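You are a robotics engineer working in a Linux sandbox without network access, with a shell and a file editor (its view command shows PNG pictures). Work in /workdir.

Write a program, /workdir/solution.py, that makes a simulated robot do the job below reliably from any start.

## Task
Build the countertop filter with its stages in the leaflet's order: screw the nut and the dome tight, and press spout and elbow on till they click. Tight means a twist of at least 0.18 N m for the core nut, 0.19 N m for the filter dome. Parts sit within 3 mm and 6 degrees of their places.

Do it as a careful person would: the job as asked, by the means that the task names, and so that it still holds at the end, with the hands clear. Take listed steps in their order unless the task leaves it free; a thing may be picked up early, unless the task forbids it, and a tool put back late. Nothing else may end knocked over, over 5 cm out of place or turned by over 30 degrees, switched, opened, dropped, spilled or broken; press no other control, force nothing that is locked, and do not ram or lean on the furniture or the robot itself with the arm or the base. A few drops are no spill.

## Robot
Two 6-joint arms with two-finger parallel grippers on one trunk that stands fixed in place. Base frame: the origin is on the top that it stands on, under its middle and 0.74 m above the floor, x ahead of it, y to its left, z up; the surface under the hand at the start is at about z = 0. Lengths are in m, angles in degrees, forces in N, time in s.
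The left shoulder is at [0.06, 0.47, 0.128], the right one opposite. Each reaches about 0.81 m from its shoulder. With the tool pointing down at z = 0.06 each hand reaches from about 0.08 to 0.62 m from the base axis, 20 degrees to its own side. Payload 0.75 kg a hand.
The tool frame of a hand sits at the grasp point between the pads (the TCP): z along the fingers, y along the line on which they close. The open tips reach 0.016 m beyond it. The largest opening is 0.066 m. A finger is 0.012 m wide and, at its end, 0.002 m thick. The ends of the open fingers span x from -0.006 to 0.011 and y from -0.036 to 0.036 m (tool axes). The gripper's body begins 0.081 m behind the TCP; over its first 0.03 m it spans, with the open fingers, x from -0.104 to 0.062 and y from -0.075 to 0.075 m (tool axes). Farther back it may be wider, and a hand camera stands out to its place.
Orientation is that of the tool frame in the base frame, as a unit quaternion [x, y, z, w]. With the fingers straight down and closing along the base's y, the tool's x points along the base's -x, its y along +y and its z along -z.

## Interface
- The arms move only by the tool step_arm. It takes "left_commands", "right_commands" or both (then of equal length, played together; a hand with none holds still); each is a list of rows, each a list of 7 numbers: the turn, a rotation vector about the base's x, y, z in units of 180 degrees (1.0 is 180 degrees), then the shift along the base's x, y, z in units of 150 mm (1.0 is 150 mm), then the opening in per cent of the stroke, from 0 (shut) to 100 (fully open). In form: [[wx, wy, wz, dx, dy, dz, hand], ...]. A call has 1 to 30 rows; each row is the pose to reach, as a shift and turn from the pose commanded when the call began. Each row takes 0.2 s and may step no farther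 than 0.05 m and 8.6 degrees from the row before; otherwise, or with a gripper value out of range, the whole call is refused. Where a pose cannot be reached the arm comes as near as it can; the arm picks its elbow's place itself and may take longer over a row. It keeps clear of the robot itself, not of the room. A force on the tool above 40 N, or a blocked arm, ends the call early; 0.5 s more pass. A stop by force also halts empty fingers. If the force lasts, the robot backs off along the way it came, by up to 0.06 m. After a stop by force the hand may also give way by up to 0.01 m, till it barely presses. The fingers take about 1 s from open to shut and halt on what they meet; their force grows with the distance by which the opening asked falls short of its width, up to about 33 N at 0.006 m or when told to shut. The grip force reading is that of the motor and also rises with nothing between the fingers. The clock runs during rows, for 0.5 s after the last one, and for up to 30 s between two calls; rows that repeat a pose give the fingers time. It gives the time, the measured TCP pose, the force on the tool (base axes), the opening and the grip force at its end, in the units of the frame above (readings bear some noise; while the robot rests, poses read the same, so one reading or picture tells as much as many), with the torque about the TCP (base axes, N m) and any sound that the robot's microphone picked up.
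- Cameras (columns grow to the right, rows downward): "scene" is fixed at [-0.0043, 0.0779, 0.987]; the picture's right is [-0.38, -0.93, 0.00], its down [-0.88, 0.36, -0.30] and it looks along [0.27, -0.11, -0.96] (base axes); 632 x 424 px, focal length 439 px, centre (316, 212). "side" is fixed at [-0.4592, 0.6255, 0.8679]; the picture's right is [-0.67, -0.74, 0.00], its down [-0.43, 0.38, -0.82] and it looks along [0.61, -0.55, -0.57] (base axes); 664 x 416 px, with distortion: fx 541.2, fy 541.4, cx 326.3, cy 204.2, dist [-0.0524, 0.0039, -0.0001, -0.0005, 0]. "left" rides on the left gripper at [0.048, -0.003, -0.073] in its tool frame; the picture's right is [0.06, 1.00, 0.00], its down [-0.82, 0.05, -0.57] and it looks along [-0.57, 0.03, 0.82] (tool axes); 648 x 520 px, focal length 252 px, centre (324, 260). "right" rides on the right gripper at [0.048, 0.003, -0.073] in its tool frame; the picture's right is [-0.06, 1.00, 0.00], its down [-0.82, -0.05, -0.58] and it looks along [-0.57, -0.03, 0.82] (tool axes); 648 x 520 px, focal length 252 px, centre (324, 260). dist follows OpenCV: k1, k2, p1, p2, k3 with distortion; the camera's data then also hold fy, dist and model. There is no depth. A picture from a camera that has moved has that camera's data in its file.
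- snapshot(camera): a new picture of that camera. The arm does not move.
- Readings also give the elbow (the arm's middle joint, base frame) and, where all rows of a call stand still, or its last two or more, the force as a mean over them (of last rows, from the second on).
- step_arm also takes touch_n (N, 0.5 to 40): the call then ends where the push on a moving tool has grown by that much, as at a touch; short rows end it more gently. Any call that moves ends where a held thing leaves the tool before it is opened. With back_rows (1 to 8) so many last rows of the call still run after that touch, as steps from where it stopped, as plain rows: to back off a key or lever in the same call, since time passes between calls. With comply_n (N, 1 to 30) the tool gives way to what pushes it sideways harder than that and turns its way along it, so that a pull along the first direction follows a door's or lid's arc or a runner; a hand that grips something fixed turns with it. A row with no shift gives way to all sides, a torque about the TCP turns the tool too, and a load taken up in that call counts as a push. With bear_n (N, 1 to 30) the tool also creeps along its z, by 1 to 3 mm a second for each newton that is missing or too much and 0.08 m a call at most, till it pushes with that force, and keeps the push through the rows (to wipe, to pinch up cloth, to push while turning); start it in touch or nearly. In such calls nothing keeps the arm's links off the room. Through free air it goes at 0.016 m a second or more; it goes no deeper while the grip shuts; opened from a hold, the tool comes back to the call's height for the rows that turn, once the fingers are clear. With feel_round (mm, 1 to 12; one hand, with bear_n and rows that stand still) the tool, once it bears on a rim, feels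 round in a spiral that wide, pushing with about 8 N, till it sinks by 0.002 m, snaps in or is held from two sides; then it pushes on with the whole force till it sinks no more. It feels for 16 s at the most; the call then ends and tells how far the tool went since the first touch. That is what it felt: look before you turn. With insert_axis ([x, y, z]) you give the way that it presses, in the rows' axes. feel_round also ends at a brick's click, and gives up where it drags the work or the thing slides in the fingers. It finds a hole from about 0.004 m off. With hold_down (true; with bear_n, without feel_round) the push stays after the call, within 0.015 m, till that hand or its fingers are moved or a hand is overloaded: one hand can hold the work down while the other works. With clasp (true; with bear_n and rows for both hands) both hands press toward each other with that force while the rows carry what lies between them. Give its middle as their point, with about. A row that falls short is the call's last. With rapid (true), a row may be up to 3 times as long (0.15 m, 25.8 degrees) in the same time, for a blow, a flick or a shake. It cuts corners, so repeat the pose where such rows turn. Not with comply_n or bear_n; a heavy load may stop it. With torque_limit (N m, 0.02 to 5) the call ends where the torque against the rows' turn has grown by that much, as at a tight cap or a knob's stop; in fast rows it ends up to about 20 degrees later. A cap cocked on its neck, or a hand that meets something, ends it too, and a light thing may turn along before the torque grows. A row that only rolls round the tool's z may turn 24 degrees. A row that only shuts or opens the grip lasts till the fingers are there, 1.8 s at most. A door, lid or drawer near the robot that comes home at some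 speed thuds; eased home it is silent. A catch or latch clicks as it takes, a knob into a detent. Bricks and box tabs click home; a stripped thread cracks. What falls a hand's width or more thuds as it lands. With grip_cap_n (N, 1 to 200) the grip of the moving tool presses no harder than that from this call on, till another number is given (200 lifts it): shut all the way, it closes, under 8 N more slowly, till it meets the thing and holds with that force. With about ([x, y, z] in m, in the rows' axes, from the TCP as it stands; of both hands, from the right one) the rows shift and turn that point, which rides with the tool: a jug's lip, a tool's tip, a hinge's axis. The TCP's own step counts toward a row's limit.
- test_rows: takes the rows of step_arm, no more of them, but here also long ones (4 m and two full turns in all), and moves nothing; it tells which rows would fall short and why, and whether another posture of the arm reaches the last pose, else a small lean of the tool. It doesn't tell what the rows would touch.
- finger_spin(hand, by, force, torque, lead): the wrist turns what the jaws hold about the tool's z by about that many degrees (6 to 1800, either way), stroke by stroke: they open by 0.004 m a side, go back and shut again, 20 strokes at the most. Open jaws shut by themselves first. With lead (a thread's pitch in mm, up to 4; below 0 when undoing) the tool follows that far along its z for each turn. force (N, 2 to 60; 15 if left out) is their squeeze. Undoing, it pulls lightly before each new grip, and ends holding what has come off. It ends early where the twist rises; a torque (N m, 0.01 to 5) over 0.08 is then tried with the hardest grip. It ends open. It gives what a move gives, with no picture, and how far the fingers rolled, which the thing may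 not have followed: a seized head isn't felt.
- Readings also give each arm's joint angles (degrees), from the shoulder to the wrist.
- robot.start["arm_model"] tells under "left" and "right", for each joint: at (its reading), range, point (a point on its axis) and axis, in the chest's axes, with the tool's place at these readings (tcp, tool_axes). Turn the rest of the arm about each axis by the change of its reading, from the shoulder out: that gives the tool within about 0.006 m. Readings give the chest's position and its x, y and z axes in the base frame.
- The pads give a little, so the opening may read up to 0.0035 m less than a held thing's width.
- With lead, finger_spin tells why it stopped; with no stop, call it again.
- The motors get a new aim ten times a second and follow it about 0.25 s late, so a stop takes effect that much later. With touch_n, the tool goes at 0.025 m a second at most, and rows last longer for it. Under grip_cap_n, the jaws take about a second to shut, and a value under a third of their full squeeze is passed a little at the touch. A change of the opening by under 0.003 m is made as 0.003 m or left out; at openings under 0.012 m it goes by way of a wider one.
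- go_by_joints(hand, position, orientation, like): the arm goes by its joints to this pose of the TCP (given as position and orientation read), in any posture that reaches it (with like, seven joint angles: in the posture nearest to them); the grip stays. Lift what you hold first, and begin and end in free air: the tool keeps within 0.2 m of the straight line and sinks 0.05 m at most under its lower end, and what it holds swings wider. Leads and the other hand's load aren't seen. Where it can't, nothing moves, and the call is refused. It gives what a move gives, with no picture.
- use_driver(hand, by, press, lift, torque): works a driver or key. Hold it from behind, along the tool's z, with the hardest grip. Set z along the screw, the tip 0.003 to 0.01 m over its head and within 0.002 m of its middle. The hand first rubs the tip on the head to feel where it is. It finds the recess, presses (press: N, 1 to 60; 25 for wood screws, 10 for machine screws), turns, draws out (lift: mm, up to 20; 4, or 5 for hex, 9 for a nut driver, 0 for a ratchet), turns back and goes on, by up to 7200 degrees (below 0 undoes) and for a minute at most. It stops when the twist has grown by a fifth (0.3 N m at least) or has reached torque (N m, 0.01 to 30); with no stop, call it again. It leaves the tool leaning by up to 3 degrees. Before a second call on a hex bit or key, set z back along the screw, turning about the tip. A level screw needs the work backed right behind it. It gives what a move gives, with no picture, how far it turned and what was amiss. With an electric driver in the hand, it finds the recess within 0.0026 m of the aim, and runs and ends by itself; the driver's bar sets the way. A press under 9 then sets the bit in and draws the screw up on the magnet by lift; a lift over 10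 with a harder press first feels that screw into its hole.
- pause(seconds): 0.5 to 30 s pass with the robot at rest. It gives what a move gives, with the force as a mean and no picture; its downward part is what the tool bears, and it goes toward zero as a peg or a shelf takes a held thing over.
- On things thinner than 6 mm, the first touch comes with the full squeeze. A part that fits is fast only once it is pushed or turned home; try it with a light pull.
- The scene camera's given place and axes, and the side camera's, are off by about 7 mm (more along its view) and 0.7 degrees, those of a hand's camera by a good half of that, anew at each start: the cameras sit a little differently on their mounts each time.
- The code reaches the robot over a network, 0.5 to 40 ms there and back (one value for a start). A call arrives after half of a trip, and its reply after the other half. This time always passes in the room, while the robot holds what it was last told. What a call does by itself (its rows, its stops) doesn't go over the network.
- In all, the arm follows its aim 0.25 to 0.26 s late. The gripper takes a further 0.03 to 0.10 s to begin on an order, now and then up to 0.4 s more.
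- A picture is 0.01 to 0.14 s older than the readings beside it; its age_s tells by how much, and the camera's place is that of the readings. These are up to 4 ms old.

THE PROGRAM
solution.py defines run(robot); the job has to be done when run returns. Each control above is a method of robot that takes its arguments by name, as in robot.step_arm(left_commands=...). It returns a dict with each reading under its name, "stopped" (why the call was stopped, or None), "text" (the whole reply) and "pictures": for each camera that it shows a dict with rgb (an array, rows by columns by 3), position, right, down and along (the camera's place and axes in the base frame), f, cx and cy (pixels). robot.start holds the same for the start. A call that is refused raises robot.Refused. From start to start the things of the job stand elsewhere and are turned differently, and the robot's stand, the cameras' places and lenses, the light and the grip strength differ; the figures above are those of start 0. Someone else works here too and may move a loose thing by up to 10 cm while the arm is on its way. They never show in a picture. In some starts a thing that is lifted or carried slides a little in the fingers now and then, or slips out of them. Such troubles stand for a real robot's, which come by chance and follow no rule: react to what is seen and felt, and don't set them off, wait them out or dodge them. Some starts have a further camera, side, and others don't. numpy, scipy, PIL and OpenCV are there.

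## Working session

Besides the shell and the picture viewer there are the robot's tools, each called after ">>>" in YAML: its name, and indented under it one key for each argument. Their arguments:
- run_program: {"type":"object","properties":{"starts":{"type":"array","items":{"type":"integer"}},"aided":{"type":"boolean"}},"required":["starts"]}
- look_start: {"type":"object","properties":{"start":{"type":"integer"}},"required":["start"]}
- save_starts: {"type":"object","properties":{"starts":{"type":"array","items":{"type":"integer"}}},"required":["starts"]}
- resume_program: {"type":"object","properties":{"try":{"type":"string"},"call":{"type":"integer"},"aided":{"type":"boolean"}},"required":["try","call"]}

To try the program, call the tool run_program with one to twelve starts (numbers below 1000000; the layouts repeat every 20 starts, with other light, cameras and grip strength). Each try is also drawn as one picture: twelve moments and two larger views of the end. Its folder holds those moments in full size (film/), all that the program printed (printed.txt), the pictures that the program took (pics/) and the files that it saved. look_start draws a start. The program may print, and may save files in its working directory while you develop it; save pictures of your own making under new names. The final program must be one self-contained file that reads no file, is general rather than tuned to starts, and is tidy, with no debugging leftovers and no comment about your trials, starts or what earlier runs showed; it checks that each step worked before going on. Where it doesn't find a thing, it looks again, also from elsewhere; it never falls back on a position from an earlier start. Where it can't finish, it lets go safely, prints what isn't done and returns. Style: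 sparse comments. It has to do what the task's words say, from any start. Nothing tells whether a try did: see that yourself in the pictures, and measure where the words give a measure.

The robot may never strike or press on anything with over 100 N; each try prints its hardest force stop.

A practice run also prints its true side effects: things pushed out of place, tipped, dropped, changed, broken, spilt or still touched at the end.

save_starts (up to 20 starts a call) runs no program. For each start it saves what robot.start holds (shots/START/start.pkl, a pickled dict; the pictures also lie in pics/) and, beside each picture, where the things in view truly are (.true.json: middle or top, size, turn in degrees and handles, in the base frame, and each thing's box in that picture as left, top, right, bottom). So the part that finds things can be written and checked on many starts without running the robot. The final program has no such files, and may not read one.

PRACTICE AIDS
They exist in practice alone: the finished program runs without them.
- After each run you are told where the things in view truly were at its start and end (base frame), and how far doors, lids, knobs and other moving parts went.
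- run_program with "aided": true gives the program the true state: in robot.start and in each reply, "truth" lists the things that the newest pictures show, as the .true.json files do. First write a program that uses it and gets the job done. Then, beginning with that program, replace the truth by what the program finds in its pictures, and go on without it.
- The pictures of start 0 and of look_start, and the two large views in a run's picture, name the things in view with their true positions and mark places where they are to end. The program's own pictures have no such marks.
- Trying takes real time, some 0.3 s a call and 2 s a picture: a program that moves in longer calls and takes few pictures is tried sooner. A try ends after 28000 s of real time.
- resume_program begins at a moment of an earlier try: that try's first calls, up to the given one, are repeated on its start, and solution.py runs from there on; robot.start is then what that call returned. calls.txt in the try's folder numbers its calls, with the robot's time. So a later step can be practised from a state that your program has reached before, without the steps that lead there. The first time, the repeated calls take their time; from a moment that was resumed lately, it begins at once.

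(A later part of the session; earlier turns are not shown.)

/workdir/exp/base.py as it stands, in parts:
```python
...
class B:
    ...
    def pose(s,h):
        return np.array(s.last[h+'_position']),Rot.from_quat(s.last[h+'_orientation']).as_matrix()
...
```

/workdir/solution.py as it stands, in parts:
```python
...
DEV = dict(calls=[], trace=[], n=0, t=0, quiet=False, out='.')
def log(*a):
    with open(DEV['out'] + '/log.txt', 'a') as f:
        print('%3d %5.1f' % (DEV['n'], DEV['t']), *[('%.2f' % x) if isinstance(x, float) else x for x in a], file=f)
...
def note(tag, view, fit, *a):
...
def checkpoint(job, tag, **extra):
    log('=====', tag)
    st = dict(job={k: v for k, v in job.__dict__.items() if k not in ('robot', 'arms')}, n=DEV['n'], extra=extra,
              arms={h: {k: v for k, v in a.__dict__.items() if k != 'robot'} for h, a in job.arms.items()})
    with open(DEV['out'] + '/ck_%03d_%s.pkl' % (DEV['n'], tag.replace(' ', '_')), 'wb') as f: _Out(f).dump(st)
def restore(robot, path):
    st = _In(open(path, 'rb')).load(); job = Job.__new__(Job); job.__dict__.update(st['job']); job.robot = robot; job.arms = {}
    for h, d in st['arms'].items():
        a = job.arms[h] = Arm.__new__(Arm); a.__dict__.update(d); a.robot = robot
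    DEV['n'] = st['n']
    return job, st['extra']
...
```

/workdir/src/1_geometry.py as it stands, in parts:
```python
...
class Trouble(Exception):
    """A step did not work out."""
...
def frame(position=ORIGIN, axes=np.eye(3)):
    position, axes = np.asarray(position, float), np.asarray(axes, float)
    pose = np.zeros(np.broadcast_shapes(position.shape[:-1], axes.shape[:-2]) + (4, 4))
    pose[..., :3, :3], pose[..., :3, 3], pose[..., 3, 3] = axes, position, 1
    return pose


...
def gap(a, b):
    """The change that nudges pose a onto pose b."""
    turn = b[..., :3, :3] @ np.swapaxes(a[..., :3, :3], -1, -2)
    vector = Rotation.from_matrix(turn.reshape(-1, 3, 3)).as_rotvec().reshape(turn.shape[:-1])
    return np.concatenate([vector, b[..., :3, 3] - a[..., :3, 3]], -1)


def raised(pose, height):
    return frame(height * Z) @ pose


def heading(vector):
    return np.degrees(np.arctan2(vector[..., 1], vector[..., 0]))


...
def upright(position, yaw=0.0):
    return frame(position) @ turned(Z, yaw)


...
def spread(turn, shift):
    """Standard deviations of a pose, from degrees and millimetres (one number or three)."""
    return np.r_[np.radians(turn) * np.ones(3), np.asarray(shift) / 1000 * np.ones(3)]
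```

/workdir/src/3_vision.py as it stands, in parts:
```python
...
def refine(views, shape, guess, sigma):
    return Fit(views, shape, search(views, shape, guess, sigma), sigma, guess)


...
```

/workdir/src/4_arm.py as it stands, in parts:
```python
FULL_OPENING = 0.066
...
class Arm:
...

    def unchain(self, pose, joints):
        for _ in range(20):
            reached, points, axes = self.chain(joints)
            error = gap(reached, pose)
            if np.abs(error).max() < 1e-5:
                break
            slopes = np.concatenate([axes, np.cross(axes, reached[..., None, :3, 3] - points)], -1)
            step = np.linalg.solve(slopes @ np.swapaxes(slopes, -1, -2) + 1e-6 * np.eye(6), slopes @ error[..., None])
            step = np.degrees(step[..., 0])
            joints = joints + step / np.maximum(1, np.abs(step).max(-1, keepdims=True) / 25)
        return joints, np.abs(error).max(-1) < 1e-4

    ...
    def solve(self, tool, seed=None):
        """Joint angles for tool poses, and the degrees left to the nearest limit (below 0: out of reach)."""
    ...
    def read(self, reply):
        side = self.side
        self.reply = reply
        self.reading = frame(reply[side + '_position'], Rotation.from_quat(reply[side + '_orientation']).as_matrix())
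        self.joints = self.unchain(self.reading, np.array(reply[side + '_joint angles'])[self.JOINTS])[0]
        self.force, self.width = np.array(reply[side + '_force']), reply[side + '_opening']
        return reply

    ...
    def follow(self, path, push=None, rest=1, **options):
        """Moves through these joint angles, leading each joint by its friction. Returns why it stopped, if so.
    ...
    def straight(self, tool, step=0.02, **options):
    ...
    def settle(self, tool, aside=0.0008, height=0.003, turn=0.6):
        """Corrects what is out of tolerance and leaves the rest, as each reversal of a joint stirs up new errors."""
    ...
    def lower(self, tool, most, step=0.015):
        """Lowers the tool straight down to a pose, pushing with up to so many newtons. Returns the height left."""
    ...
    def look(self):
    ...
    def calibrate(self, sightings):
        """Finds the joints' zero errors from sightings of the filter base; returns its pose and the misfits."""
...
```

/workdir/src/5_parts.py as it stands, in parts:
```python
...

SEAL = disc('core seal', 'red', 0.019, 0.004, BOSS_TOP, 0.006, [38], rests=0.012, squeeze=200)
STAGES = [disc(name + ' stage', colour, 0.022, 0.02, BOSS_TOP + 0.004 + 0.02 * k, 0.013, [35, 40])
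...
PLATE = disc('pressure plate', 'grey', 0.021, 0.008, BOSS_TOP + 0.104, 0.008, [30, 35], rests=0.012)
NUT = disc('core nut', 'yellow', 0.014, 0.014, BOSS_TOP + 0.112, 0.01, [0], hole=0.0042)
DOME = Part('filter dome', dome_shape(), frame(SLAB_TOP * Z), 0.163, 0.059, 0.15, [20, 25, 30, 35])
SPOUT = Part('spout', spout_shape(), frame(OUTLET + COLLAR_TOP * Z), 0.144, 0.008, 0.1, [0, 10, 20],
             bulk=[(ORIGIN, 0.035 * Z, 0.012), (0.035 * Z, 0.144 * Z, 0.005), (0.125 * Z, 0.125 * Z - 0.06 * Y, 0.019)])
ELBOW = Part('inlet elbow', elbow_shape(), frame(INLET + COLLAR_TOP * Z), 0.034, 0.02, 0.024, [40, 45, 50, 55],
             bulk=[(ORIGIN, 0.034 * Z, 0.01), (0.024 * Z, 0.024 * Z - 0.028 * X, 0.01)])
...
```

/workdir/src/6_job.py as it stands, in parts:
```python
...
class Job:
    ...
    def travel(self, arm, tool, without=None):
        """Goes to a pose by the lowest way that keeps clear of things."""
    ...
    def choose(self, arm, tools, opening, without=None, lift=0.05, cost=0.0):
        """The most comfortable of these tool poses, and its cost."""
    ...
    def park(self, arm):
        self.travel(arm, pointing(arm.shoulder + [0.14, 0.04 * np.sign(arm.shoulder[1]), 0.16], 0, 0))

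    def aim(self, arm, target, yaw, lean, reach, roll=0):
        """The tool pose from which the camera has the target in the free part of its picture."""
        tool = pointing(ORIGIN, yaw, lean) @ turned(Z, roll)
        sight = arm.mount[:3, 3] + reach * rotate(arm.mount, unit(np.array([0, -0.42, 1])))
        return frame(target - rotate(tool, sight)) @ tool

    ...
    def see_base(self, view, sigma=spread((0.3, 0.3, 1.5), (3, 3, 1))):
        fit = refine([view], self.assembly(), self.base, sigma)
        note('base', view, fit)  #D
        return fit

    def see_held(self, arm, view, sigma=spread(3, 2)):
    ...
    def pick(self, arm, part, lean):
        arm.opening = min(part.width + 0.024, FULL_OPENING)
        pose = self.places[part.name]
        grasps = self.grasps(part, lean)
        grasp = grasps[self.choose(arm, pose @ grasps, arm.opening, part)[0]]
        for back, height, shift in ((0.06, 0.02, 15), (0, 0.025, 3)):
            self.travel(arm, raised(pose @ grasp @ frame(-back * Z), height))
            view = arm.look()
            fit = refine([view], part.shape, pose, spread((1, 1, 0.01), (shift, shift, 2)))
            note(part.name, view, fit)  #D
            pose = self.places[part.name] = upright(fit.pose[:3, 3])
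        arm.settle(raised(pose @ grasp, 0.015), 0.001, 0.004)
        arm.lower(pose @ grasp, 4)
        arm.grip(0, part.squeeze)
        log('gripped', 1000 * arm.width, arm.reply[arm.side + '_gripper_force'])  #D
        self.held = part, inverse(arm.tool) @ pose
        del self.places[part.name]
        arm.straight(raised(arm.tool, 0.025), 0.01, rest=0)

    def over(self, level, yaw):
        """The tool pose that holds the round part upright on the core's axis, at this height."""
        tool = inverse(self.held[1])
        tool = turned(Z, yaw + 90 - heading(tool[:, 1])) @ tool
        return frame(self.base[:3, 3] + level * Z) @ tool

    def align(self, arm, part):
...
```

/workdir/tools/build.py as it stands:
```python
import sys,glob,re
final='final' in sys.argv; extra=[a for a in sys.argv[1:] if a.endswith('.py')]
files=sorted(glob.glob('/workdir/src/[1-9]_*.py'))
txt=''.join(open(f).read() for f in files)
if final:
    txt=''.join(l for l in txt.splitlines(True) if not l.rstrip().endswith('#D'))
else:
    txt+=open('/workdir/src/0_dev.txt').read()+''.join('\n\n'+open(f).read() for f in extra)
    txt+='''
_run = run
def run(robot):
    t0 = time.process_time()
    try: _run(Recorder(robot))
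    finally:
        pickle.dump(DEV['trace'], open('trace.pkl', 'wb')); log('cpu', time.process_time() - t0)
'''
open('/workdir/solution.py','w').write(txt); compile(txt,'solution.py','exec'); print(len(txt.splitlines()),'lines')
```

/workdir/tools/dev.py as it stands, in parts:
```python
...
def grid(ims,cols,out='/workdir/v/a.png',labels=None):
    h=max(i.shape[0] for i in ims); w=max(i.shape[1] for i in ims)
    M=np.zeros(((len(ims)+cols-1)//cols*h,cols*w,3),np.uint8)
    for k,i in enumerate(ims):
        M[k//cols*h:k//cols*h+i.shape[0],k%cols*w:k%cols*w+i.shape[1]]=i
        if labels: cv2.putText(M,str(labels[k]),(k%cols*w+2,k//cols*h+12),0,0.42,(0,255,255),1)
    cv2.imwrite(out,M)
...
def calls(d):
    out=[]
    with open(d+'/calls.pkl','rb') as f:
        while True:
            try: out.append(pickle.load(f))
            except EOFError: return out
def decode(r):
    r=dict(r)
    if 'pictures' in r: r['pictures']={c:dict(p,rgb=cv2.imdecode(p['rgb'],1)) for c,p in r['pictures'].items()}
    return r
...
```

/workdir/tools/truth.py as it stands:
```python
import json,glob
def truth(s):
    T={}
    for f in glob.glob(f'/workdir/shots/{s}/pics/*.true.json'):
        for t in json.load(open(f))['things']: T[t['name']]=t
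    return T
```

```bash
cd /workdir; python3 - <<'E'
p='src/4_arm.py'; s=open(p).read()
s=s.replace('''    def unchain(self, pose, joints):
''','''    def unchain(self, pose, joints):
        joints = joints + np.zeros(pose.shape[:-2] + (6,))
''')
open(p,'w').write(s)
p='src/5_parts.py'; s=open(p).read()
s=s.replace("BOSS_TOP, 0.006, [38]","BOSS_TOP, 0.004, [38]")
open(p,'w').write(s)
p='src/6_job.py'; s=open(p).read()
s=s.replace('''        arm.lower(pose @ grasp, 4)
''','''        arm.straight(raised(pose @ grasp, 0.002), 0.006, rest=0)
        arm.settle(pose @ grasp, 0.001, 0.001, 1)
''')
open(p,'w').write(s)
E
cat > exp/s1.py <<'E'
def state(arm, tool, tag=''):
    log('   ', tag, 'err', 1000 * gap(arm.tool, tool)[3:], np.degrees(gap(arm.tool, tool)[:3]), 'push %.1f' % arm.push, arm.force, 1000 * arm.width)
def run(robot):
    job, extra = restore(robot, '/workdir/runs/009_start0/ck_018_core_seal.pkl')
    arm = job.arms['left']
    job.pick(arm, SEAL, 38)
    yaw = job.align(arm, SEAL)
    arm.straight(job.over(0.156, yaw), 0.005, rest=0); state(arm, job.over(0.156, yaw))
    arm.straight(job.over(0.152, yaw), 0.005, rest=0); state(arm, job.over(0.152, yaw))
    checkpoint(job, 'above', yaw=yaw)
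    view = arm.look(); job.see_held(arm, view); job.see_base(view)
    for z in (0.148, 0.144, 0.140, 0.134):
        arm.straight(job.over(z, yaw), 0.003, rest=0, push=max(arm.push, 0)); state(arm, job.over(z, yaw), z)
        view = arm.look(); f = refine([view], SEAL.shape, arm.tool @ job.held[1], spread(6, 2)); note('held', view, f)
E
python3 tools/build.py exp/s1.py
```

```text
1021 lines
```

>>> resume_program:
  try: "009_start0"
  call: 18

```text
start 0: the program ran to its end; ended at 81 s after 29 calls; force stops 0; side effects: cf seal is still touched; picture: runs/010_start0/film.png
truly, at the start (base frame, m): filter base middle [0.24, -0.061, 0.082], turned 132.0 degrees; core seal middle [0.297, 0.189, 0.014], turned 87.0 degrees; sediment stage middle [0.344, 0.121, 0.014], turned 87.0 degrees; alloy stage middle [0.261, 0.256, 0.014], turned 87.0 degrees; carbon stage middle [0.417, 0.182, 0.014], turned 87.0 degrees; mineral stage middle [0.254, 0.126, 0.014], turned 87.0 degrees; stone stage middle [0.351, 0.251, 0.014], turned 87.0 degrees; pressure plate middle [0.216, -0.244, 0.016], turned 93.0 degrees; core nut middle [0.219, -0.309, 0.011], turned -87.0 degrees; filter dome middle [0.371, -0.251, 0.086], turned -87.0 degrees; spout middle [0.349, -0.362, 0.075], turned -87.0 degrees; inlet elbow middle [0.258, -0.373, 0.021], turned -87.0 degrees; stage tray middle [0.342, 0.186, 0.007], turned -93.0 degrees; countertop filter leaflet middle [0.595, -0.055, 0.133], turned -90.0 degrees; dome tray middle [0.304, -0.304, 0.016], turned -87.0 degrees; red tea towel middle [0.336, 0.425, 0.022], its own corners [[0.377, 0.407, 0.001], [0.431, 0.338, 0.044], [0.276, 0.401, 0.001], [0.337, 0.542, 0.001]], 21% lying open
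truly, at the end (base frame, m): filter base middle [0.24, -0.061, 0.082], turned 132.0 degrees; core seal middle [0.239, -0.06, 0.148], turned -34.0 degrees; sediment stage middle [0.344, 0.121, 0.014], turned 87.0 degrees; alloy stage middle [0.261, 0.256, 0.014], turned 87.0 degrees; carbon stage middle [0.417, 0.182, 0.014], turned 87.0 degrees; mineral stage middle [0.254, 0.126, 0.014], turned 87.0 degrees; stone stage middle [0.351, 0.251, 0.014], turned 87.0 degrees; pressure plate middle [0.216, -0.244, 0.016], turned 93.0 degrees; core nut middle [0.219, -0.309, 0.011], turned -87.0 degrees; filter dome middle [0.371, -0.251, 0.086], turned -87.0 degrees; spout middle [0.349, -0.362, 0.075], turned -87.0 degrees; inlet elbow middle [0.258, -0.373, 0.021], turned -87.0 degrees; dome tray middle [0.304, -0.304, 0.016], turned -87.0 degrees; stage tray middle [0.342, 0.186, 0.007], turned -93.0 degrees; countertop filter leaflet middle [0.595, -0.055, 0.133], turned -90.0 degrees
```

```bash
cd /workdir; cat runs/010_start0/log.txt; ls runs/010_start0 runs/010_start0/fits
```

```text
 18   0.0 travel left [300.97 157.1   91.91] lift 0.00 0 margin 21.1 [63.09 51.46]
 20  49.9 core seal q 0.93 n 74 c 0.82 [300.81 192.06   9.51] tilt [0.44 0.7 ] yaw -0.0
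 20  49.9 travel left [300.19 188.55  47.15] lift 0.00 0 margin 4.0 [54.84 20.11]
 22  51.3 core seal q 0.96 n 74 c 0.86 [301.55 191.35   9.8 ] tilt [0.71 0.54] yaw -0.0
 24  53.5    settle 2 [ 0.27 -0.3   0.78] [-0.11 -0.12 -0.32]
 26  55.8    settle 1 [-0.7   0.68  0.14] [0.46 0.2  0.03]
 27  57.3 gripped 36.50 32.60
 28  58.7 travel left [222.97 -39.95 191.38] lift 0.15 0 margin 1.3 [27.02 15.04]
 30  64.8 held q 0.98 n 53 c 0.49 [227.83 -45.08 173.67] tilt [ 1.81 -2.89] yaw -119.8 moved [ 0.11 -1.12  0.25] [ 0.8  -0.28 -0.04]
 30  64.8 base q 0.84 n 155 c 0.42 [245.87 -57.63   0.06] tilt [-0.04 -0.12] yaw 131.9
 34  69.5    settle 4 [-0.06 -0.34 -2.1 ] [-0.13 -0.31 -0.03]
 35  69.5 held q 0.98 n 54 c 0.49 [246.49 -57.91 172.97] tilt [ 0.33 -0.04] yaw -119.9 moved [ 0.38 -0.36 -0.22] [-0.13 -0.08  0.  ]
 35  69.5 base q 0.86 n 129 c 0.44 [245.94 -57.11  -0.03] tilt [ 0.   -0.18] yaw 132.0
 36  70.9    settle 1 [-0.43  0.52 -2.27] [ 0.07 -0.14 -0.15]
 37  72.5      err [-0.57 -0.14 -3.22] [0.23 0.17 0.22] push 0.0 [ 0.1 -1.4  5.3] 36.50
 38  73.8      err [-1.42 -0.55  1.11] [ 0.27  0.04 -0.35] push 0.0 [-0.7 -1.1  3.5] 36.50
 38  73.8 ===== above
 39  73.8 held q 0.89 n 53 c 0.50 [247.7  -56.91 150.99] tilt [-0.02  0.4 ] yaw -119.7 moved [ 0.27 -0.14 -0.15] [-0.08 -0.09  0.  ]
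 39  73.8 base q 0.79 n 132 c 0.38 [245.9  -57.49  -0.09] tilt [-0.14 -0.08] yaw 132.0
 40  75.4     0.15 err [-0.9  -0.24 -0.61] [-0.08  0.1   0.15] push 0.3 [1.2 0.6 3.1] 36.50
 41  75.4 held q 0.96 n 54 c 0.47 [246.87 -57.05 148.69] tilt [ 0.01 -0.19] yaw -120.2
 42  76.9     0.14 err [-0.65  0.06 -3.51] [-0.1   0.26  0.38] push 2.0 [ 0.4 -2.2  7. ] 36.50
 43  76.9 held q 0.91 n 54 c 0.49 [246.57 -57.19 147.49] tilt [-0.21 -0.06] yaw -120.4
 44  78.5     0.14 err [-1.26  0.97 -6.21] [0.38 0.83 0.38] push 5.1 [ 2.9 -5.3  9.6] 36.50
 45  78.5 held q 0.96 n 53 c 0.47 [247.05 -58.33 146.28] tilt [-0.71  0.49] yaw -120.3
 46  80.5     0.13 err [ -1.35   1.87 -11.31] [0.87 1.44 0.76] push 10.7 [ 1.4 -6.9 15.4] 36.50
 47  80.5 held q 0.94 n 54 c 0.49 [247.55 -59.21 145.39] tilt [-1.56  1.07] yaw -120.8
 47  80.5 cpu 3.23
runs/010_start0:
calls.pkl
calls.txt
ck_038_above.pkl
film
film.png
fits
log.txt
pics
printed.txt
solution.py
trace.pkl

runs/010_start0/fits:
020_core_seal.jpg
022_core_seal.jpg
030_base.jpg
030_held.jpg
035_base.jpg
035_held.jpg
039_base.jpg
039_held.jpg
041_held.jpg
043_held.jpg
045_held.jpg
047_held.jpg
```

```bash
cd /workdir; cat > tools/crop.py <<'E'
exec(open('/workdir/tools/dev.py').read())
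d=sys.argv[1]; x0,y0,x1,y1=map(int,sys.argv[2].split(',')); sc=float(sys.argv[3]); cols=int(sys.argv[4])
L=calls('runs/'+d); off=int(sys.argv[5]); ims=[]; lab=[]
for i in map(int,sys.argv[6:]):
    r=decode(L[i-off][2]); p=list(r['pictures'].values())[0]; im=p['rgb'][...,::-1]
    ims.append(cv2.resize(im[y0:y1,x0:x1],None,fx=sc,fy=sc,interpolation=cv2.INTER_CUBIC)); lab.append(i)
grid(ims,cols,labels=lab)
E
python3 tools/crop.py 010_start0 255,150,385,290 3.6 3 18 35 39 41 43 45 47
```

```text
(no output)
```

View /workdir/v/a.png

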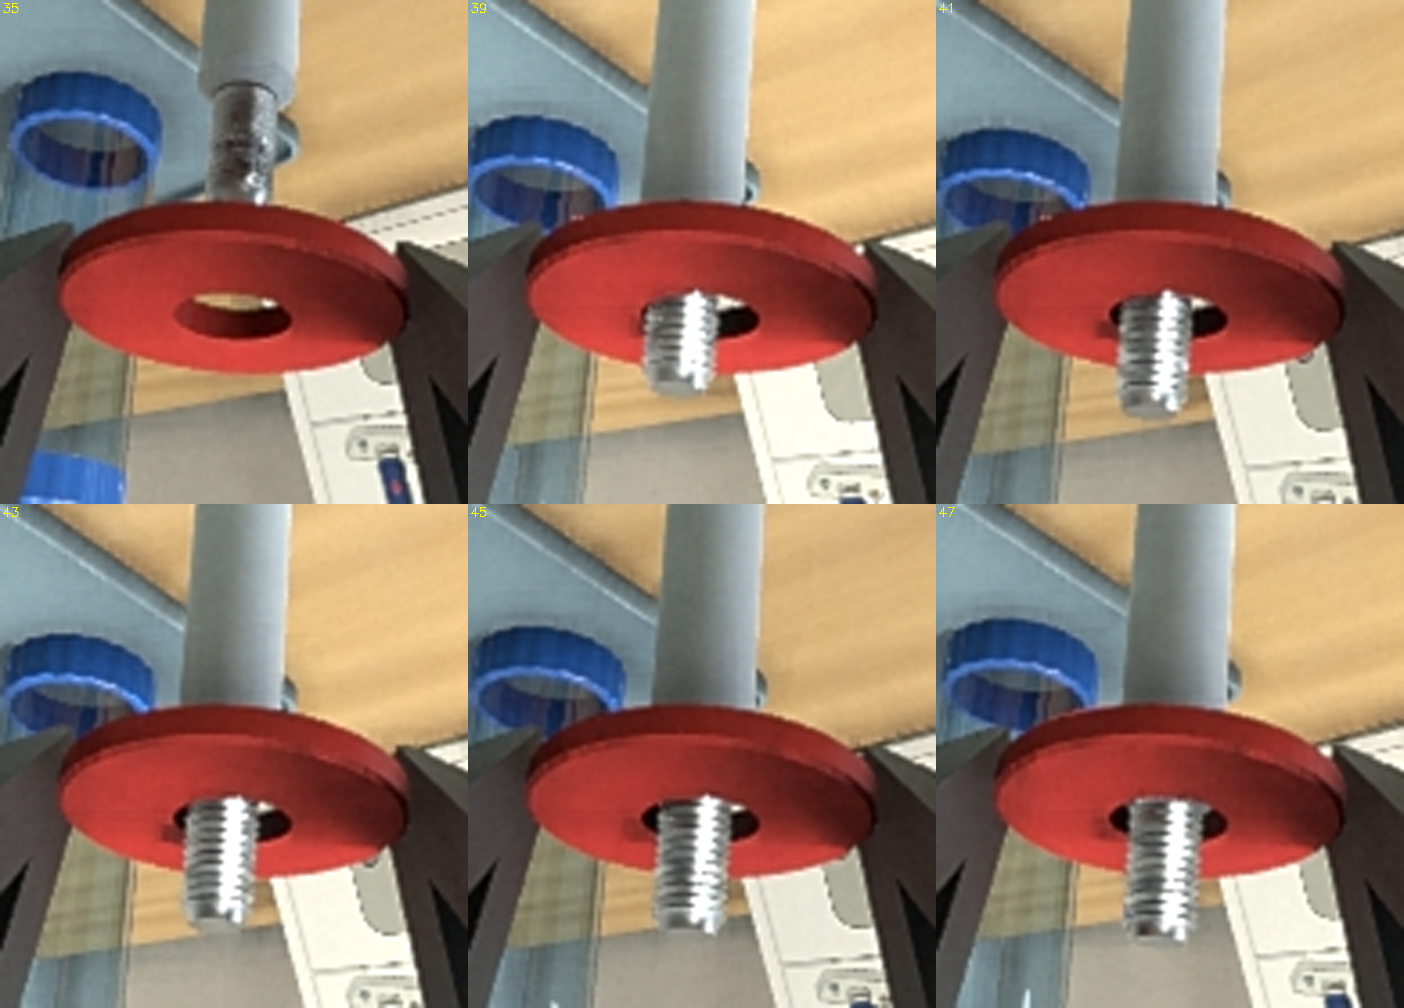

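```bash
cd /workdir; cat > exp/s2.py <<'E'
def state(arm, tool, tag=''):
    log('   ', tag, 'err', 1000 * gap(arm.tool, tool)[3:], np.degrees(gap(arm.tool, tool)[:3]), 'push %.1f' % arm.push, arm.force, 1000 * arm.width)
def run(robot):
    job, extra = restore(robot, '/workdir/runs/010_start0/ck_038_above.pkl')
    arm = job.arms['left']; yaw = extra['yaw']
    arm.settle(job.over(0.151, yaw), 0.0004)
    arm.look()
    z = 0.1465
    for push in (3, 5, 8, 12):
        a = np.radians(np.arange(0, 361, 45))
        ring = 0.0012 * np.c_[np.cos(a), np.sin(a), 0 * a]; ring[-1] = 0
        arm.straight(job.over(z, yaw), 0.003, rest=0, push=push); state(arm, job.over(z, yaw), push)
        path, room = arm.solve(frame(ring) @ job.over(z, yaw), arm.joints)
        keep = arm.strain
        for p in np.array_split(path, 2):
            arm.follow(p, push=push, rest=0); state(arm, job.over(z, yaw), 'ring')
        arm.look()
        if gap(arm.tool, job.over(z, yaw))[5] > 0.004: break
    checkpoint(job, 'through', yaw=yaw)
    arm.lower(job.over(0.09, yaw), 15)
    arm.look()
E
python3 tools/build.py exp/s2.py
```

```text
1028 lines
```

>>> resume_program:
  try: "010_start0"
  call: 38

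```text
start 0: the program ran to its end; ended at 98 s after 26 calls; force stops 0; side effects: cf seal is still touched; picture: runs/011_start0/film.png
truly, at the start (base frame, m): filter base middle [0.24, -0.061, 0.082], turned 132.0 degrees; core seal middle [0.297, 0.189, 0.014], turned 87.0 degrees; sediment stage middle [0.344, 0.121, 0.014], turned 87.0 degrees; alloy stage middle [0.261, 0.256, 0.014], turned 87.0 degrees; carbon stage middle [0.417, 0.182, 0.014], turned 87.0 degrees; mineral stage middle [0.254, 0.126, 0.014], turned 87.0 degrees; stone stage middle [0.351, 0.251, 0.014], turned 87.0 degrees; pressure plate middle [0.216, -0.244, 0.016], turned 93.0 degrees; core nut middle [0.219, -0.309, 0.011], turned -87.0 degrees; filter dome middle [0.371, -0.251, 0.086], turned -87.0 degrees; spout middle [0.349, -0.362, 0.075], turned -87.0 degrees; inlet elbow middle [0.258, -0.373, 0.021], turned -87.0 degrees; stage tray middle [0.342, 0.186, 0.007], turned -93.0 degrees; countertop filter leaflet middle [0.595, -0.055, 0.133], turned -90.0 degrees; dome tray middle [0.304, -0.304, 0.016], turned -87.0 degrees; red tea towel middle [0.336, 0.425, 0.022], its own corners [[0.377, 0.407, 0.001], [0.431, 0.338, 0.044], [0.276, 0.401, 0.001], [0.337, 0.542, 0.001]], 21% lying open
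truly, at the end (base frame, m): filter base middle [0.24, -0.061, 0.082], turned 132.0 degrees; core seal middle [0.238, -0.059, 0.148], turned -32.0 degrees; sediment stage middle [0.344, 0.121, 0.014], turned 87.0 degrees; alloy stage middle [0.261, 0.256, 0.014], turned 87.0 degrees; carbon stage middle [0.417, 0.182, 0.014], turned 87.0 degrees; mineral stage middle [0.254, 0.126, 0.014], turned 87.0 degrees; stone stage middle [0.351, 0.251, 0.014], turned 87.0 degrees; pressure plate middle [0.216, -0.244, 0.016], turned 93.0 degrees; core nut middle [0.219, -0.309, 0.011], turned -87.0 degrees; filter dome middle [0.371, -0.251, 0.086], turned -87.0 degrees; spout middle [0.349, -0.362, 0.075], turned -87.0 degrees; inlet elbow middle [0.258, -0.373, 0.021], turned -87.0 degrees; dome tray middle [0.304, -0.304, 0.016], turned -87.0 degrees; stage tray middle [0.342, 0.186, 0.007], turned -93.0 degrees; countertop filter leaflet middle [0.595, -0.055, 0.133], turned -90.0 degrees
```

```bash
cd /workdir; cat runs/011_start0/log.txt; grep snapshot runs/011_start0/calls.txt | tail -7
```

```text
 44  79.5    settle 5 [0.75 0.82 1.43] [ 0.11 -0.2   0.26]
 46  80.7     3 err [-0.    0.05 -1.68] [0.27 0.33 0.03] push 3.5 [  2.4 -11.8   1.3] 36.50
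 47  82.2     ring err [-0.22  0.16 -1.28] [0.03 0.42 0.06] push 3.6 [1.4 5.4 1.5] 36.50
 48  83.6     ring err [-0.31  0.15 -1.18] [0.13 0.39 0.09] push 3.6 [  3.  -12.9   2.6] 36.50
 50  84.6     5 err [-0.27  0.24 -1.18] [0.21 0.51 0.36] push 5.8 [ 2.1 -2.8  7.2] 36.50
 51  86.2     ring err [-0.16  0.18 -1.18] [ 0.18  0.59 -0.16] push 5.6 [2.1 1.7 4.2] 36.50
 52  87.5     ring err [-0.25  0.26 -1.18] [-0.14  0.38  0.13] push 5.6 [  1.3 -10.9   5.5] 36.50
 54  88.5     8 err [-0.31  0.15 -1.18] [0.1  0.4  0.19] push 8.6 [  2.2 -10.1   5.4] 36.50
 55  90.1     ring err [-0.14  0.19 -1.18] [ 0.09  0.78 -0.07] push 8.6 [0.6 2.4 8.3] 36.50
 56  91.5     ring err [-0.23  0.27 -1.18] [-0.1   0.48  0.12] push 8.6 [  3.2 -12.    7.4] 36.50
 58  92.6     12 err [-0.23  0.17 -1.08] [0.13 0.8  0.21] push 12.5 [  3.3 -11.5  10.1] 36.50
 59  94.1     ring err [-0.21  0.18 -1.08] [0.19 0.85 0.06] push 12.5 [ 1.9  1.5 12.4] 36.50
 60  95.5     ring err [-0.23  0.17 -1.08] [0.1  0.82 0.31] push 12.6 [  4.2 -14.3  10.1] 36.50
 61  95.5 ===== through
 61  95.5    lower 57.50 push 12.6 [0.06 0.14] [0.08 0.66 0.33] [  4.2 -14.3  10.1] 36.50
 62  96.5    lower 55.37 push 13.9 [-0.15  0.66] [0.21 0.92 0.48] [ 2.1 -6.9 17.2] 36.80
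 63  97.5    lower 55.17 push 14.9 [-0.06  0.77] [0.46 1.16 0.4 ] [ 0.4  1.1 14.3] 36.50
 64  97.5 cpu 0.41
35 69.5 s snapshot
45 79.5 s snapshot
49 83.6 s snapshot
53 87.6 s snapshot
57 91.6 s snapshot
61 95.5 s snapshot
64 97.5 s snapshot
```

```bash
cd /workdir; python3 tools/crop.py 011_start0 255,150,385,290 3.6 3 38 45 49 53 57 61 64; grep -o "truly, at the end.\{0,700\}" runs/007_start0/printed.txt | head -2; ls runs/007_start0 runs/011_start0/film
```

```text
runs/007_start0:
calls.pkl
calls.txt
film
film.png
fits
log.txt
pics
printed.txt
solution.py
trace.pkl

runs/011_start0/film:
00_44s.png
01_50s.png
02_56s.png
03_56s.png
04_65s.png
05_71s.png
06_77s.png
07_82s.png
08_88s.png
09_88s.png
10_93s.png
11_98s.png
```

View /workdir/v/a.png

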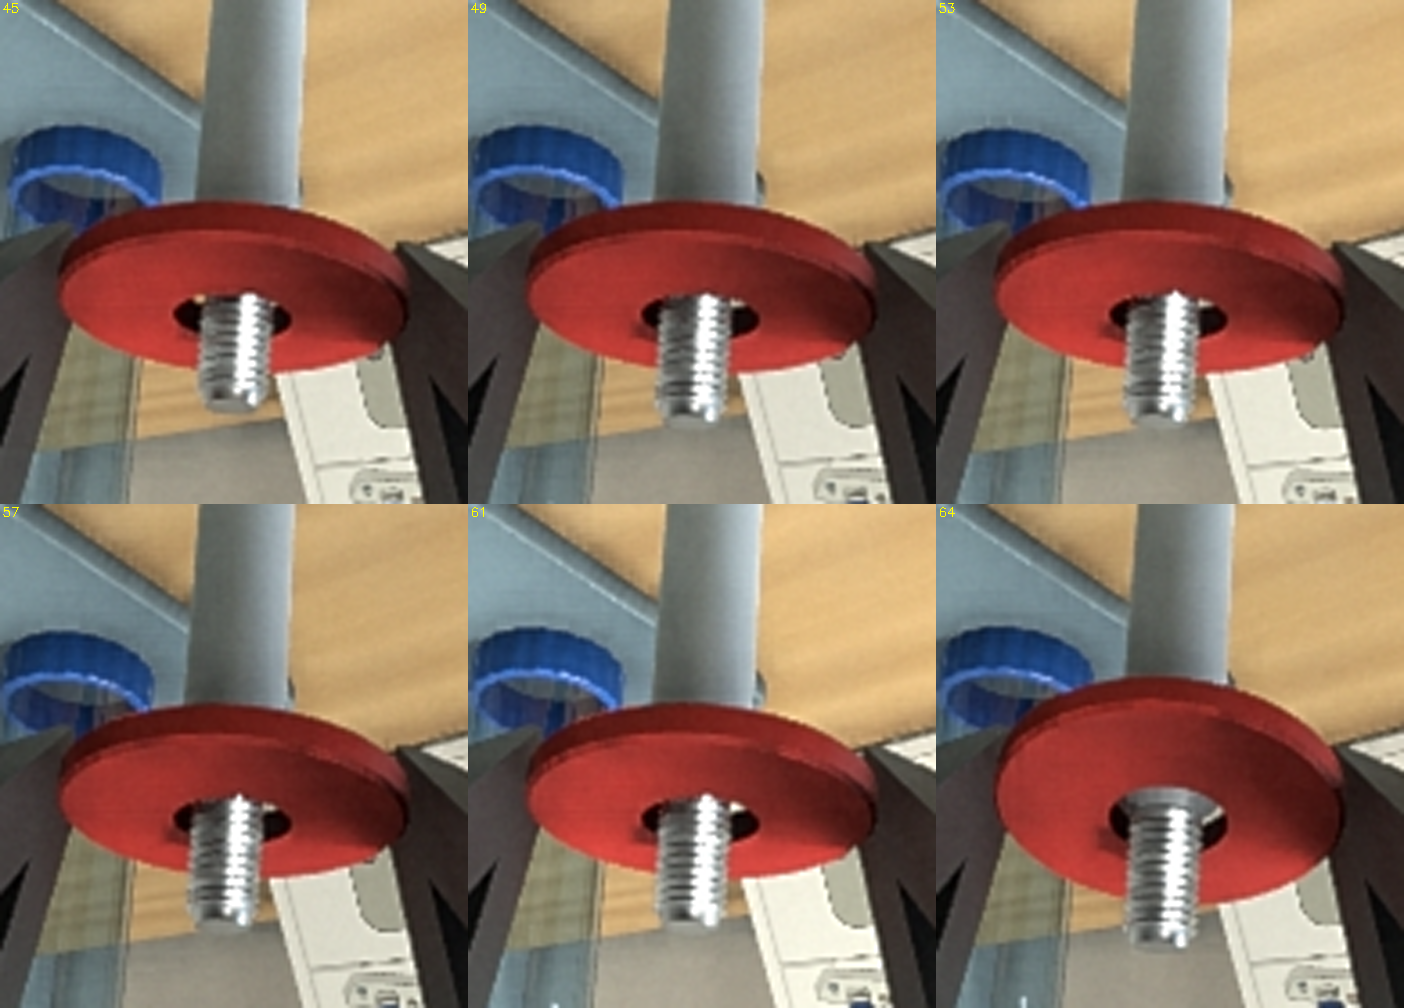

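```bash
cd /workdir; cat > tools/s4.py <<'E'
exec(open('/workdir/tools/dev.py').read())
def pic(d,i,off=0):
    r=decode(LL.setdefault(d,None) and LL[d][i-off][2] if LL.get(d) else LL.__setitem__(d,calls('runs/'+d)) or LL[d][i-off][2]); return list(r['pictures'].values())[0]['rgb'][...,::-1]
LL={}
ims=[]
for d,i,off,box in (('010_start0',22,18,(270,120,380,215)),('010_start0',30,18,(265,180,375,275)),('007_start0',96,0,(260,100,390,225)),('007_start0',102,0,(255,140,385,275))):
    im=pic(d,i,off)[box[1]:box[3],box[0]:box[2]]; s=700/im.shape[1]
    ims.append(cv2.resize(im,None,fx=s,fy=s,interpolation=cv2.INTER_CUBIC))
grid(ims,2)
E
python3 tools/s4.py
```

```text
(no output)
```

View /workdir/v/a.png

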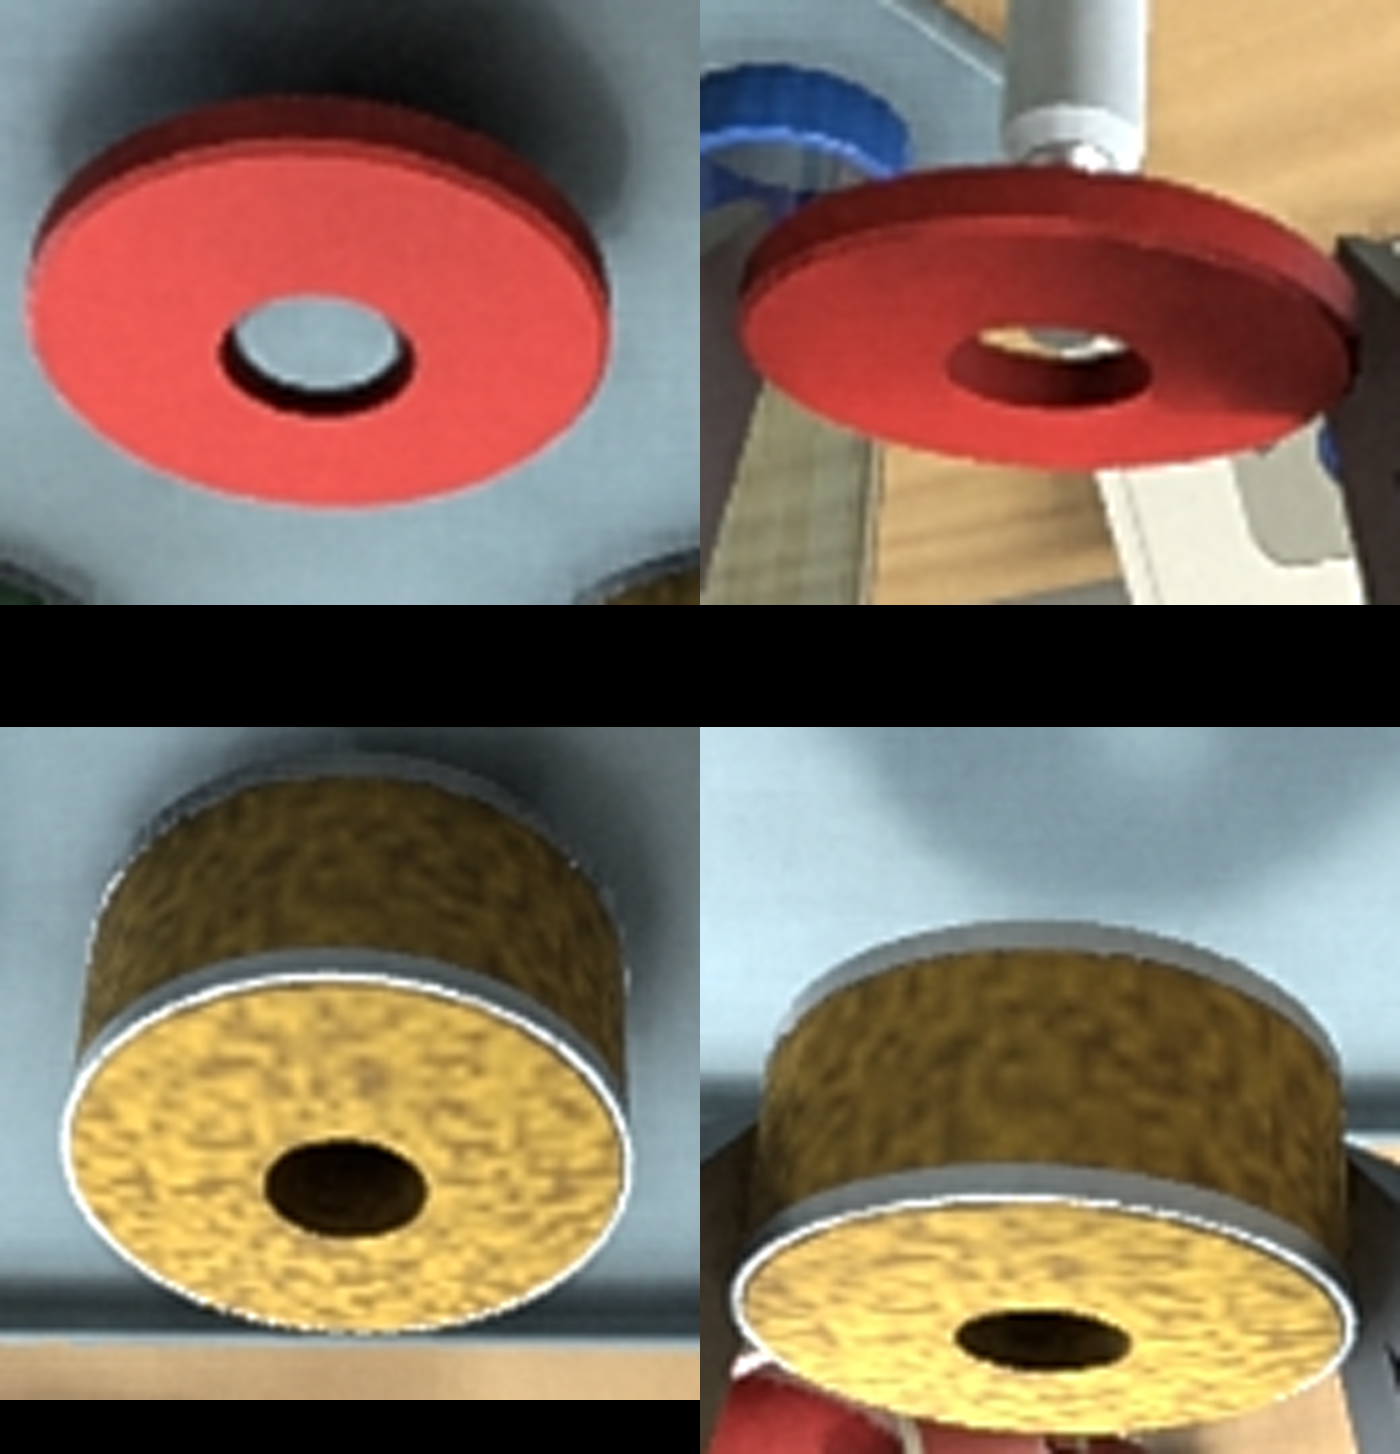

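```bash
cd /workdir; cat > exp/s3.py <<'E'
def run(robot):
    job, extra = restore(robot, '/workdir/runs/009_start0/ck_018_core_seal.pkl')
    left, arm = job.arms['left'], job.arms['right']
    job.park(left)
    base = job.base
    job.calibrate(arm)
    checkpoint(job, 'right')
    off = job.base[:3, 3] - [0.24, -0.061, 0]
    job.places['spout'] = upright(np.array([0.349 + 0.025, -0.362, 0.004]) + off, -87)
    views = []
    for part, plans in ((PLATE, ((0, 30, 0.15, 0), (0, 30, 0.09, 0))), (NUT, ((0, 10, 0.15, 0), (0, 0, 0.095, 0), (-30, 40, 0.09, 0))),
                        (ELBOW, ((0, 20, 0.16, 0), (0, 45, 0.1, 0), (-50, 45, 0.1, 0), (60, 40, 0.1, 0))),
                        (SPOUT, ((0, 10, 0.25, 0), (0, 45, 0.19, 0), (60, 40, 0.19, 0), (-30, 45, 0.16, 0), (30, 20, 0.17, 0))),
                        (DOME, ((0, 10, 0.27, 0), (0, 45, 0.2, 0), (-40, 40, 0.2, 0), (0, 25, 0.19, 0)))):
        at = job.places[part.name][:3, 3] + part.height / 2 * Z
        for yaw, lean, reach, roll in plans:
            tools = job.aim(arm, at, heading(at - arm.shoulder) + yaw + np.array([0, -15, 15, -30, 30.]), lean, reach, roll)
            k, cost = job.choose(arm, tools, FULL_OPENING, lift=0, cost=np.array([0, .5, .5, 1, 1]))
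            try:
                if cost > 6: raise Trouble('cost %.1f' % cost)
                job.travel(arm, tools[k])
            except Trouble as t:
                log(t); continue
            v = arm.look(); log(part.name, 'view'); views.append((part.name, DEV['n'], v.place, v.free))
    pickle.dump((views, job.places), open('views.pkl', 'wb'))
E
python3 tools/build.py exp/s3.py
```

```text
1032 lines
```

>>> resume_program:
  try: "009_start0"
  call: 18

```text
start 0: the program crashed; ended at 99 s after 32 calls; force stops 0; side effects: none; picture: runs/012_start0/film.png
truly, at the start (base frame, m): filter base middle [0.24, -0.061, 0.082], turned 132.0 degrees; core seal middle [0.297, 0.189, 0.014], turned 87.0 degrees; sediment stage middle [0.344, 0.121, 0.014], turned 87.0 degrees; alloy stage middle [0.261, 0.256, 0.014], turned 87.0 degrees; carbon stage middle [0.417, 0.182, 0.014], turned 87.0 degrees; mineral stage middle [0.254, 0.126, 0.014], turned 87.0 degrees; stone stage middle [0.351, 0.251, 0.014], turned 87.0 degrees; pressure plate middle [0.216, -0.244, 0.016], turned 93.0 degrees; core nut middle [0.219, -0.309, 0.011], turned -87.0 degrees; filter dome middle [0.371, -0.251, 0.086], turned -87.0 degrees; spout middle [0.349, -0.362, 0.075], turned -87.0 degrees; inlet elbow middle [0.258, -0.373, 0.021], turned -87.0 degrees; stage tray middle [0.342, 0.186, 0.007], turned -93.0 degrees; countertop filter leaflet middle [0.595, -0.055, 0.133], turned -90.0 degrees; dome tray middle [0.304, -0.304, 0.016], turned -87.0 degrees; red tea towel middle [0.336, 0.425, 0.022], its own corners [[0.377, 0.407, 0.001], [0.431, 0.338, 0.044], [0.276, 0.401, 0.001], [0.337, 0.542, 0.001]], 21% lying open
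truly, at the end (base frame, m): filter base middle [0.24, -0.061, 0.082], turned 132.0 degrees; core seal middle [0.297, 0.189, 0.014], turned 87.0 degrees; sediment stage middle [0.344, 0.121, 0.014], turned 87.0 degrees; alloy stage middle [0.261, 0.256, 0.014], turned 87.0 degrees; carbon stage middle [0.417, 0.182, 0.014], turned 87.0 degrees; mineral stage middle [0.254, 0.126, 0.014], turned 87.0 degrees; stone stage middle [0.351, 0.251, 0.014], turned 87.0 degrees; pressure plate middle [0.215, -0.241, 0.017], turned 92.0 degrees; core nut middle [0.219, -0.308, 0.011], turned -87.0 degrees; filter dome middle [0.372, -0.25, 0.086], turned -87.0 degrees; spout middle [0.349, -0.362, 0.075], turned -87.0 degrees; inlet elbow middle [0.258, -0.372, 0.021], turned -87.0 degrees; dome tray middle [0.304, -0.304, 0.016], turned -87.0 degrees; red tea towel middle [0.336, 0.425, 0.022], its own corners [[0.377, 0.407, 0.001], [0.431, 0.338, 0.044], [0.276, 0.401, 0.001], [0.337, 0.542, 0.001]], 21% lying open
Traceback (most recent call last):
  File "solution.py", line 1030, in run
    try: _run(Recorder(robot))
         ~~~~^^^^^^^^^^^^^^^^^
  File "solution.py", line 1021, in run
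    job.travel(arm, tools[k])
    ~~~~~~~~~~^^^^^^^^^^^^^^^
  File "solution.py", line 793, in travel
    if stopped := arm.follow(best[1]):
                  ~~~~~~~~~~^^^^^^^^^
  File "solution.py", line 575, in follow
    stopped = self.call(rows, **options)['stopped']
              ~~~~~~~~~^^^^^^^^^^^^^^^^^
  File "solution.py", line 548, in call
    return self.read(self.robot.step_arm(**{self.side + '_commands': np.array(rows).tolist()}, **options))
                     ~~~~~~~~~~~~~~~~~~~^^^^^^^^^^^^^^^^^^^^^^^^^^^^^^^^^^^^^^^^^^^^^^^^^^^^^^^^^^^^^^^^^
  File "solution.py", line 972, in call
    r = getattr(s.robot, name)(**k); s.keep(name, k, r)
Refused: row 1 steps farther than a row can; nothing moved
```

```bash
cd /workdir; cat runs/012_start0/log.txt | cut -c1-220; python3 - <<'E'
exec(open('/workdir/tools/dev.py').read())
L=calls('runs/012_start0')
for i in range(len(L)-8,len(L)):
    n,k,r=L[i]
    if n=='step_arm': print(i+18,len(k['right_commands']),np.array(k['right_commands'])[[0,-1]]*[180,180,180,150,150,150,1], r['right_position'], r['right_joint angles'], r['right_force'])
E
```

```text
 18   0.0 travel left [199.9 510.1 288.1] lift 0.00 0 margin 42.2 [ 63.11 272.1 ]
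 20  49.9 mount q 0.96 n 84 c 1.00 [ 2.19 -5.96 96.54] tilt [  0.05 -32.97] yaw -94.9 [ 2.9  -1.5  -9.69]
 20  49.9 travel right [ 212.89 -122.11  238.94] lift 0.00 0 margin 61.4 [265.64  88.86]
 22  55.0 base q 0.92 n 242 c 0.26 [234.46 -55.2    0.05] tilt [ 0.76 -1.2 ] yaw 131.1
 22  55.0 calibrated right [-0.   -0.14 -0.11 -1.09  1.01 -0.36] [-0.04 -0.   -0.17] base [239.17 -64.3  131.47] misfit [0.11]
 22  55.0 travel right [ 206.43 -109.59  223.32] lift 0.00 0 margin 33.3 [80.45 58.33]
 24  58.5 base q 0.94 n 242 c 0.34 [238.37 -63.99  -0.09] tilt [ 0.12 -0.1 ] yaw 131.5
 24  58.5 calibrated right [ 0.   -0.16 -0.09 -1.    1.04 -1.03] [-0.5   0.22 -0.15] base [238.17 -63.8  132.13] misfit [0.32 0.39]
 24  58.5 travel right [ 220.87 -121.84  221.91] lift 0.00 0 margin 32.8 [57.22 57.85]
 26  63.8 base q 0.86 n 227 c 0.30 [238.64 -63.84   0.22] tilt [-0.16 -0.12] yaw 132.0
 26  63.8 calibrated right [ 0.   -0.18 -0.08 -1.11  1.14 -0.4 ] [-0.69  0.28 -0.05] base [238.83 -64.67 131.49] misfit [0.44 0.61 0.58]
 26  63.8 travel right [ 266.41 -149.26  176.83] lift 0.00 0 margin 27.5 [59.47 52.46]
 28  66.6 base q 0.93 n 241 c 0.27 [239.06 -64.14   1.06] tilt [ 0.05 -0.06] yaw 131.4
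 28  66.6 calibrated right [ 0.   -0.12 -0.09 -1.25  1.02 -0.11] [-0.7   0.24 -0.17] base [240.09 -64.48 131.2 ] misfit [0.73 0.55 1.04 0.96]
 28  66.6 travel right [155.17 -95.66 175.91] lift 0.00 0 margin 28.1 [50.32 54.32]
 30  70.5 base q 0.93 n 247 c 0.45 [240.7  -64.64  -0.44] tilt [-0.07 -0.01] yaw 131.3
 30  70.5 calibrated right [ 0.    0.01 -0.26 -1.29  1.06 -0.04] [-0.73  0.21 -0.15] base [240.72 -63.9  131.15] misfit [0.76 0.6  1.11 1.   0.71]
 30  70.5 travel right [ 201.43 -146.04  126.38] lift 0.00 0 margin 38.6 [53.25 75.31]
 32  73.7 base q 0.90 n 239 c 0.36 [241.15 -64.31   0.01] tilt [ 0.01 -0.01] yaw 131.3
 32  73.7 calibrated right [ 0.    0.05 -0.33 -1.32  1.09 -0.  ] [-0.69  0.19  0.02] base [241.04 -63.81 131.14] misfit [0.83 0.78 1.21 0.93 0.71 0.99]
 32  73.7 travel right [ 209.65 -127.28  175.56] lift 0.00 0 margin 37.2 [77.16 62.44]
 34  75.9 base q 0.92 n 244 c 0.32 [241.11 -63.79  -0.11] tilt [-0.16 -0.01] yaw 131.2
 34  75.9 calibrated right [ 0.    0.06 -0.34 -1.31  1.1   0.03] [-0.7   0.2  -0.01] base [241.   -63.78 131.12] misfit [0.75 0.79 1.14 1.07 0.69 1.02 0.86]
 34  75.9 ===== right
 34  75.9 travel right [ 213.98 -253.34   80.9 ] lift 0.00 0 margin 20.4 [63.64 45.36]
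 36  78.3 pressure plate view
 36  78.3 travel right [ 238.28 -221.06   36.54] lift 0.00 0 margin 4.0 [52.84 18.23]
 38  79.8 pressure plate view
 38  79.8 travel right [ 231.5  -298.19   77.42] lift 0.03 0 margin 4.0 [13.06 25.54]
 40  81.8 core nut view
 40  81.8 travel right [ 234.9  -274.6    21.41] lift 0.00 0 margin 3.9 [29.    5.41]
 42  83.6 core nut view
 42  83.6 travel right [ 246.86 -309.39   35.49] lift 0.06 0 margin 7.0 [ 4.6  15.99]
 44  88.8 core nut view
 44  88.8 travel right [ 259.84 -367.39   96.12] lift 0.03 0 margin 4.0 [14.5 34. ]
 46  91.8 inlet elbow view
 46  91.8 travel right [ 274.3  -355.57   52.59] lift 0.06 1 margin 4.0 [33.72 22.41]
 48  95.7 inlet elbow view
 48  95.7 travel right [ 278.22 -367.75   52.59] lift 0.06 1 margin 4.0 [20.23  7.11]
 49  99.3       >> step_arm ["right hand out of reach, approached as far as the arm can: row 14 (row 14: the arm would meet the robot's body; short by 0.005 m and 5.0 degrees)"]
 50  99.3 cpu 6.16
43 22 [[  0.96  -0.73   0.12   0.95   1.63  26.   100.  ]
 [ 18.59 -37.26 -85.46   6.83 -40.27   9.61 100.  ]] [0.2432, -0.3073, 0.0318] [72.7, -4.1, 0.0, 149.0, -54.6, 50.9, 129.3] [0.5, 1.6, 3.8]
45 12 [[  1.67  -0.42   0.21   1.53   5.83  36.35 100.  ]
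 [  2.09  18.62  40.81  17.72 -56.35  67.95 100.  ]] [0.2595, -0.3625, 0.0969] [26.7, -33.6, 0.0, 148.8, 2.7, 43.9, -0.6] [4.2, 4.3, 1.5]
47 16 [[  0.3   -0.41   0.1   -2.51  -1.11  18.48 100.  ]
 [ 13.95 -18.85  28.72  13.78   6.74 -50.48 100.  ]] [0.2753, -0.3582, 0.0498] [-1.8, -19.7, 0.0, 162.5, 77.9, 37.5, -122.4] [0.0, -2.5, 3.5]
49 18 [[   0.13   -1.94   -0.53   -4.04  -18.4    27.8   100.  ]
 [ -33.97   46.17  -35.09 -116.35  -54.86   12.08  100.  ]] [0.16, -0.3967, 0.0635] [10.8, -33.2, 0.0, 154.9, 16.7, 67.8, -24.9] [-2.9, -1.9, -1.8]
```

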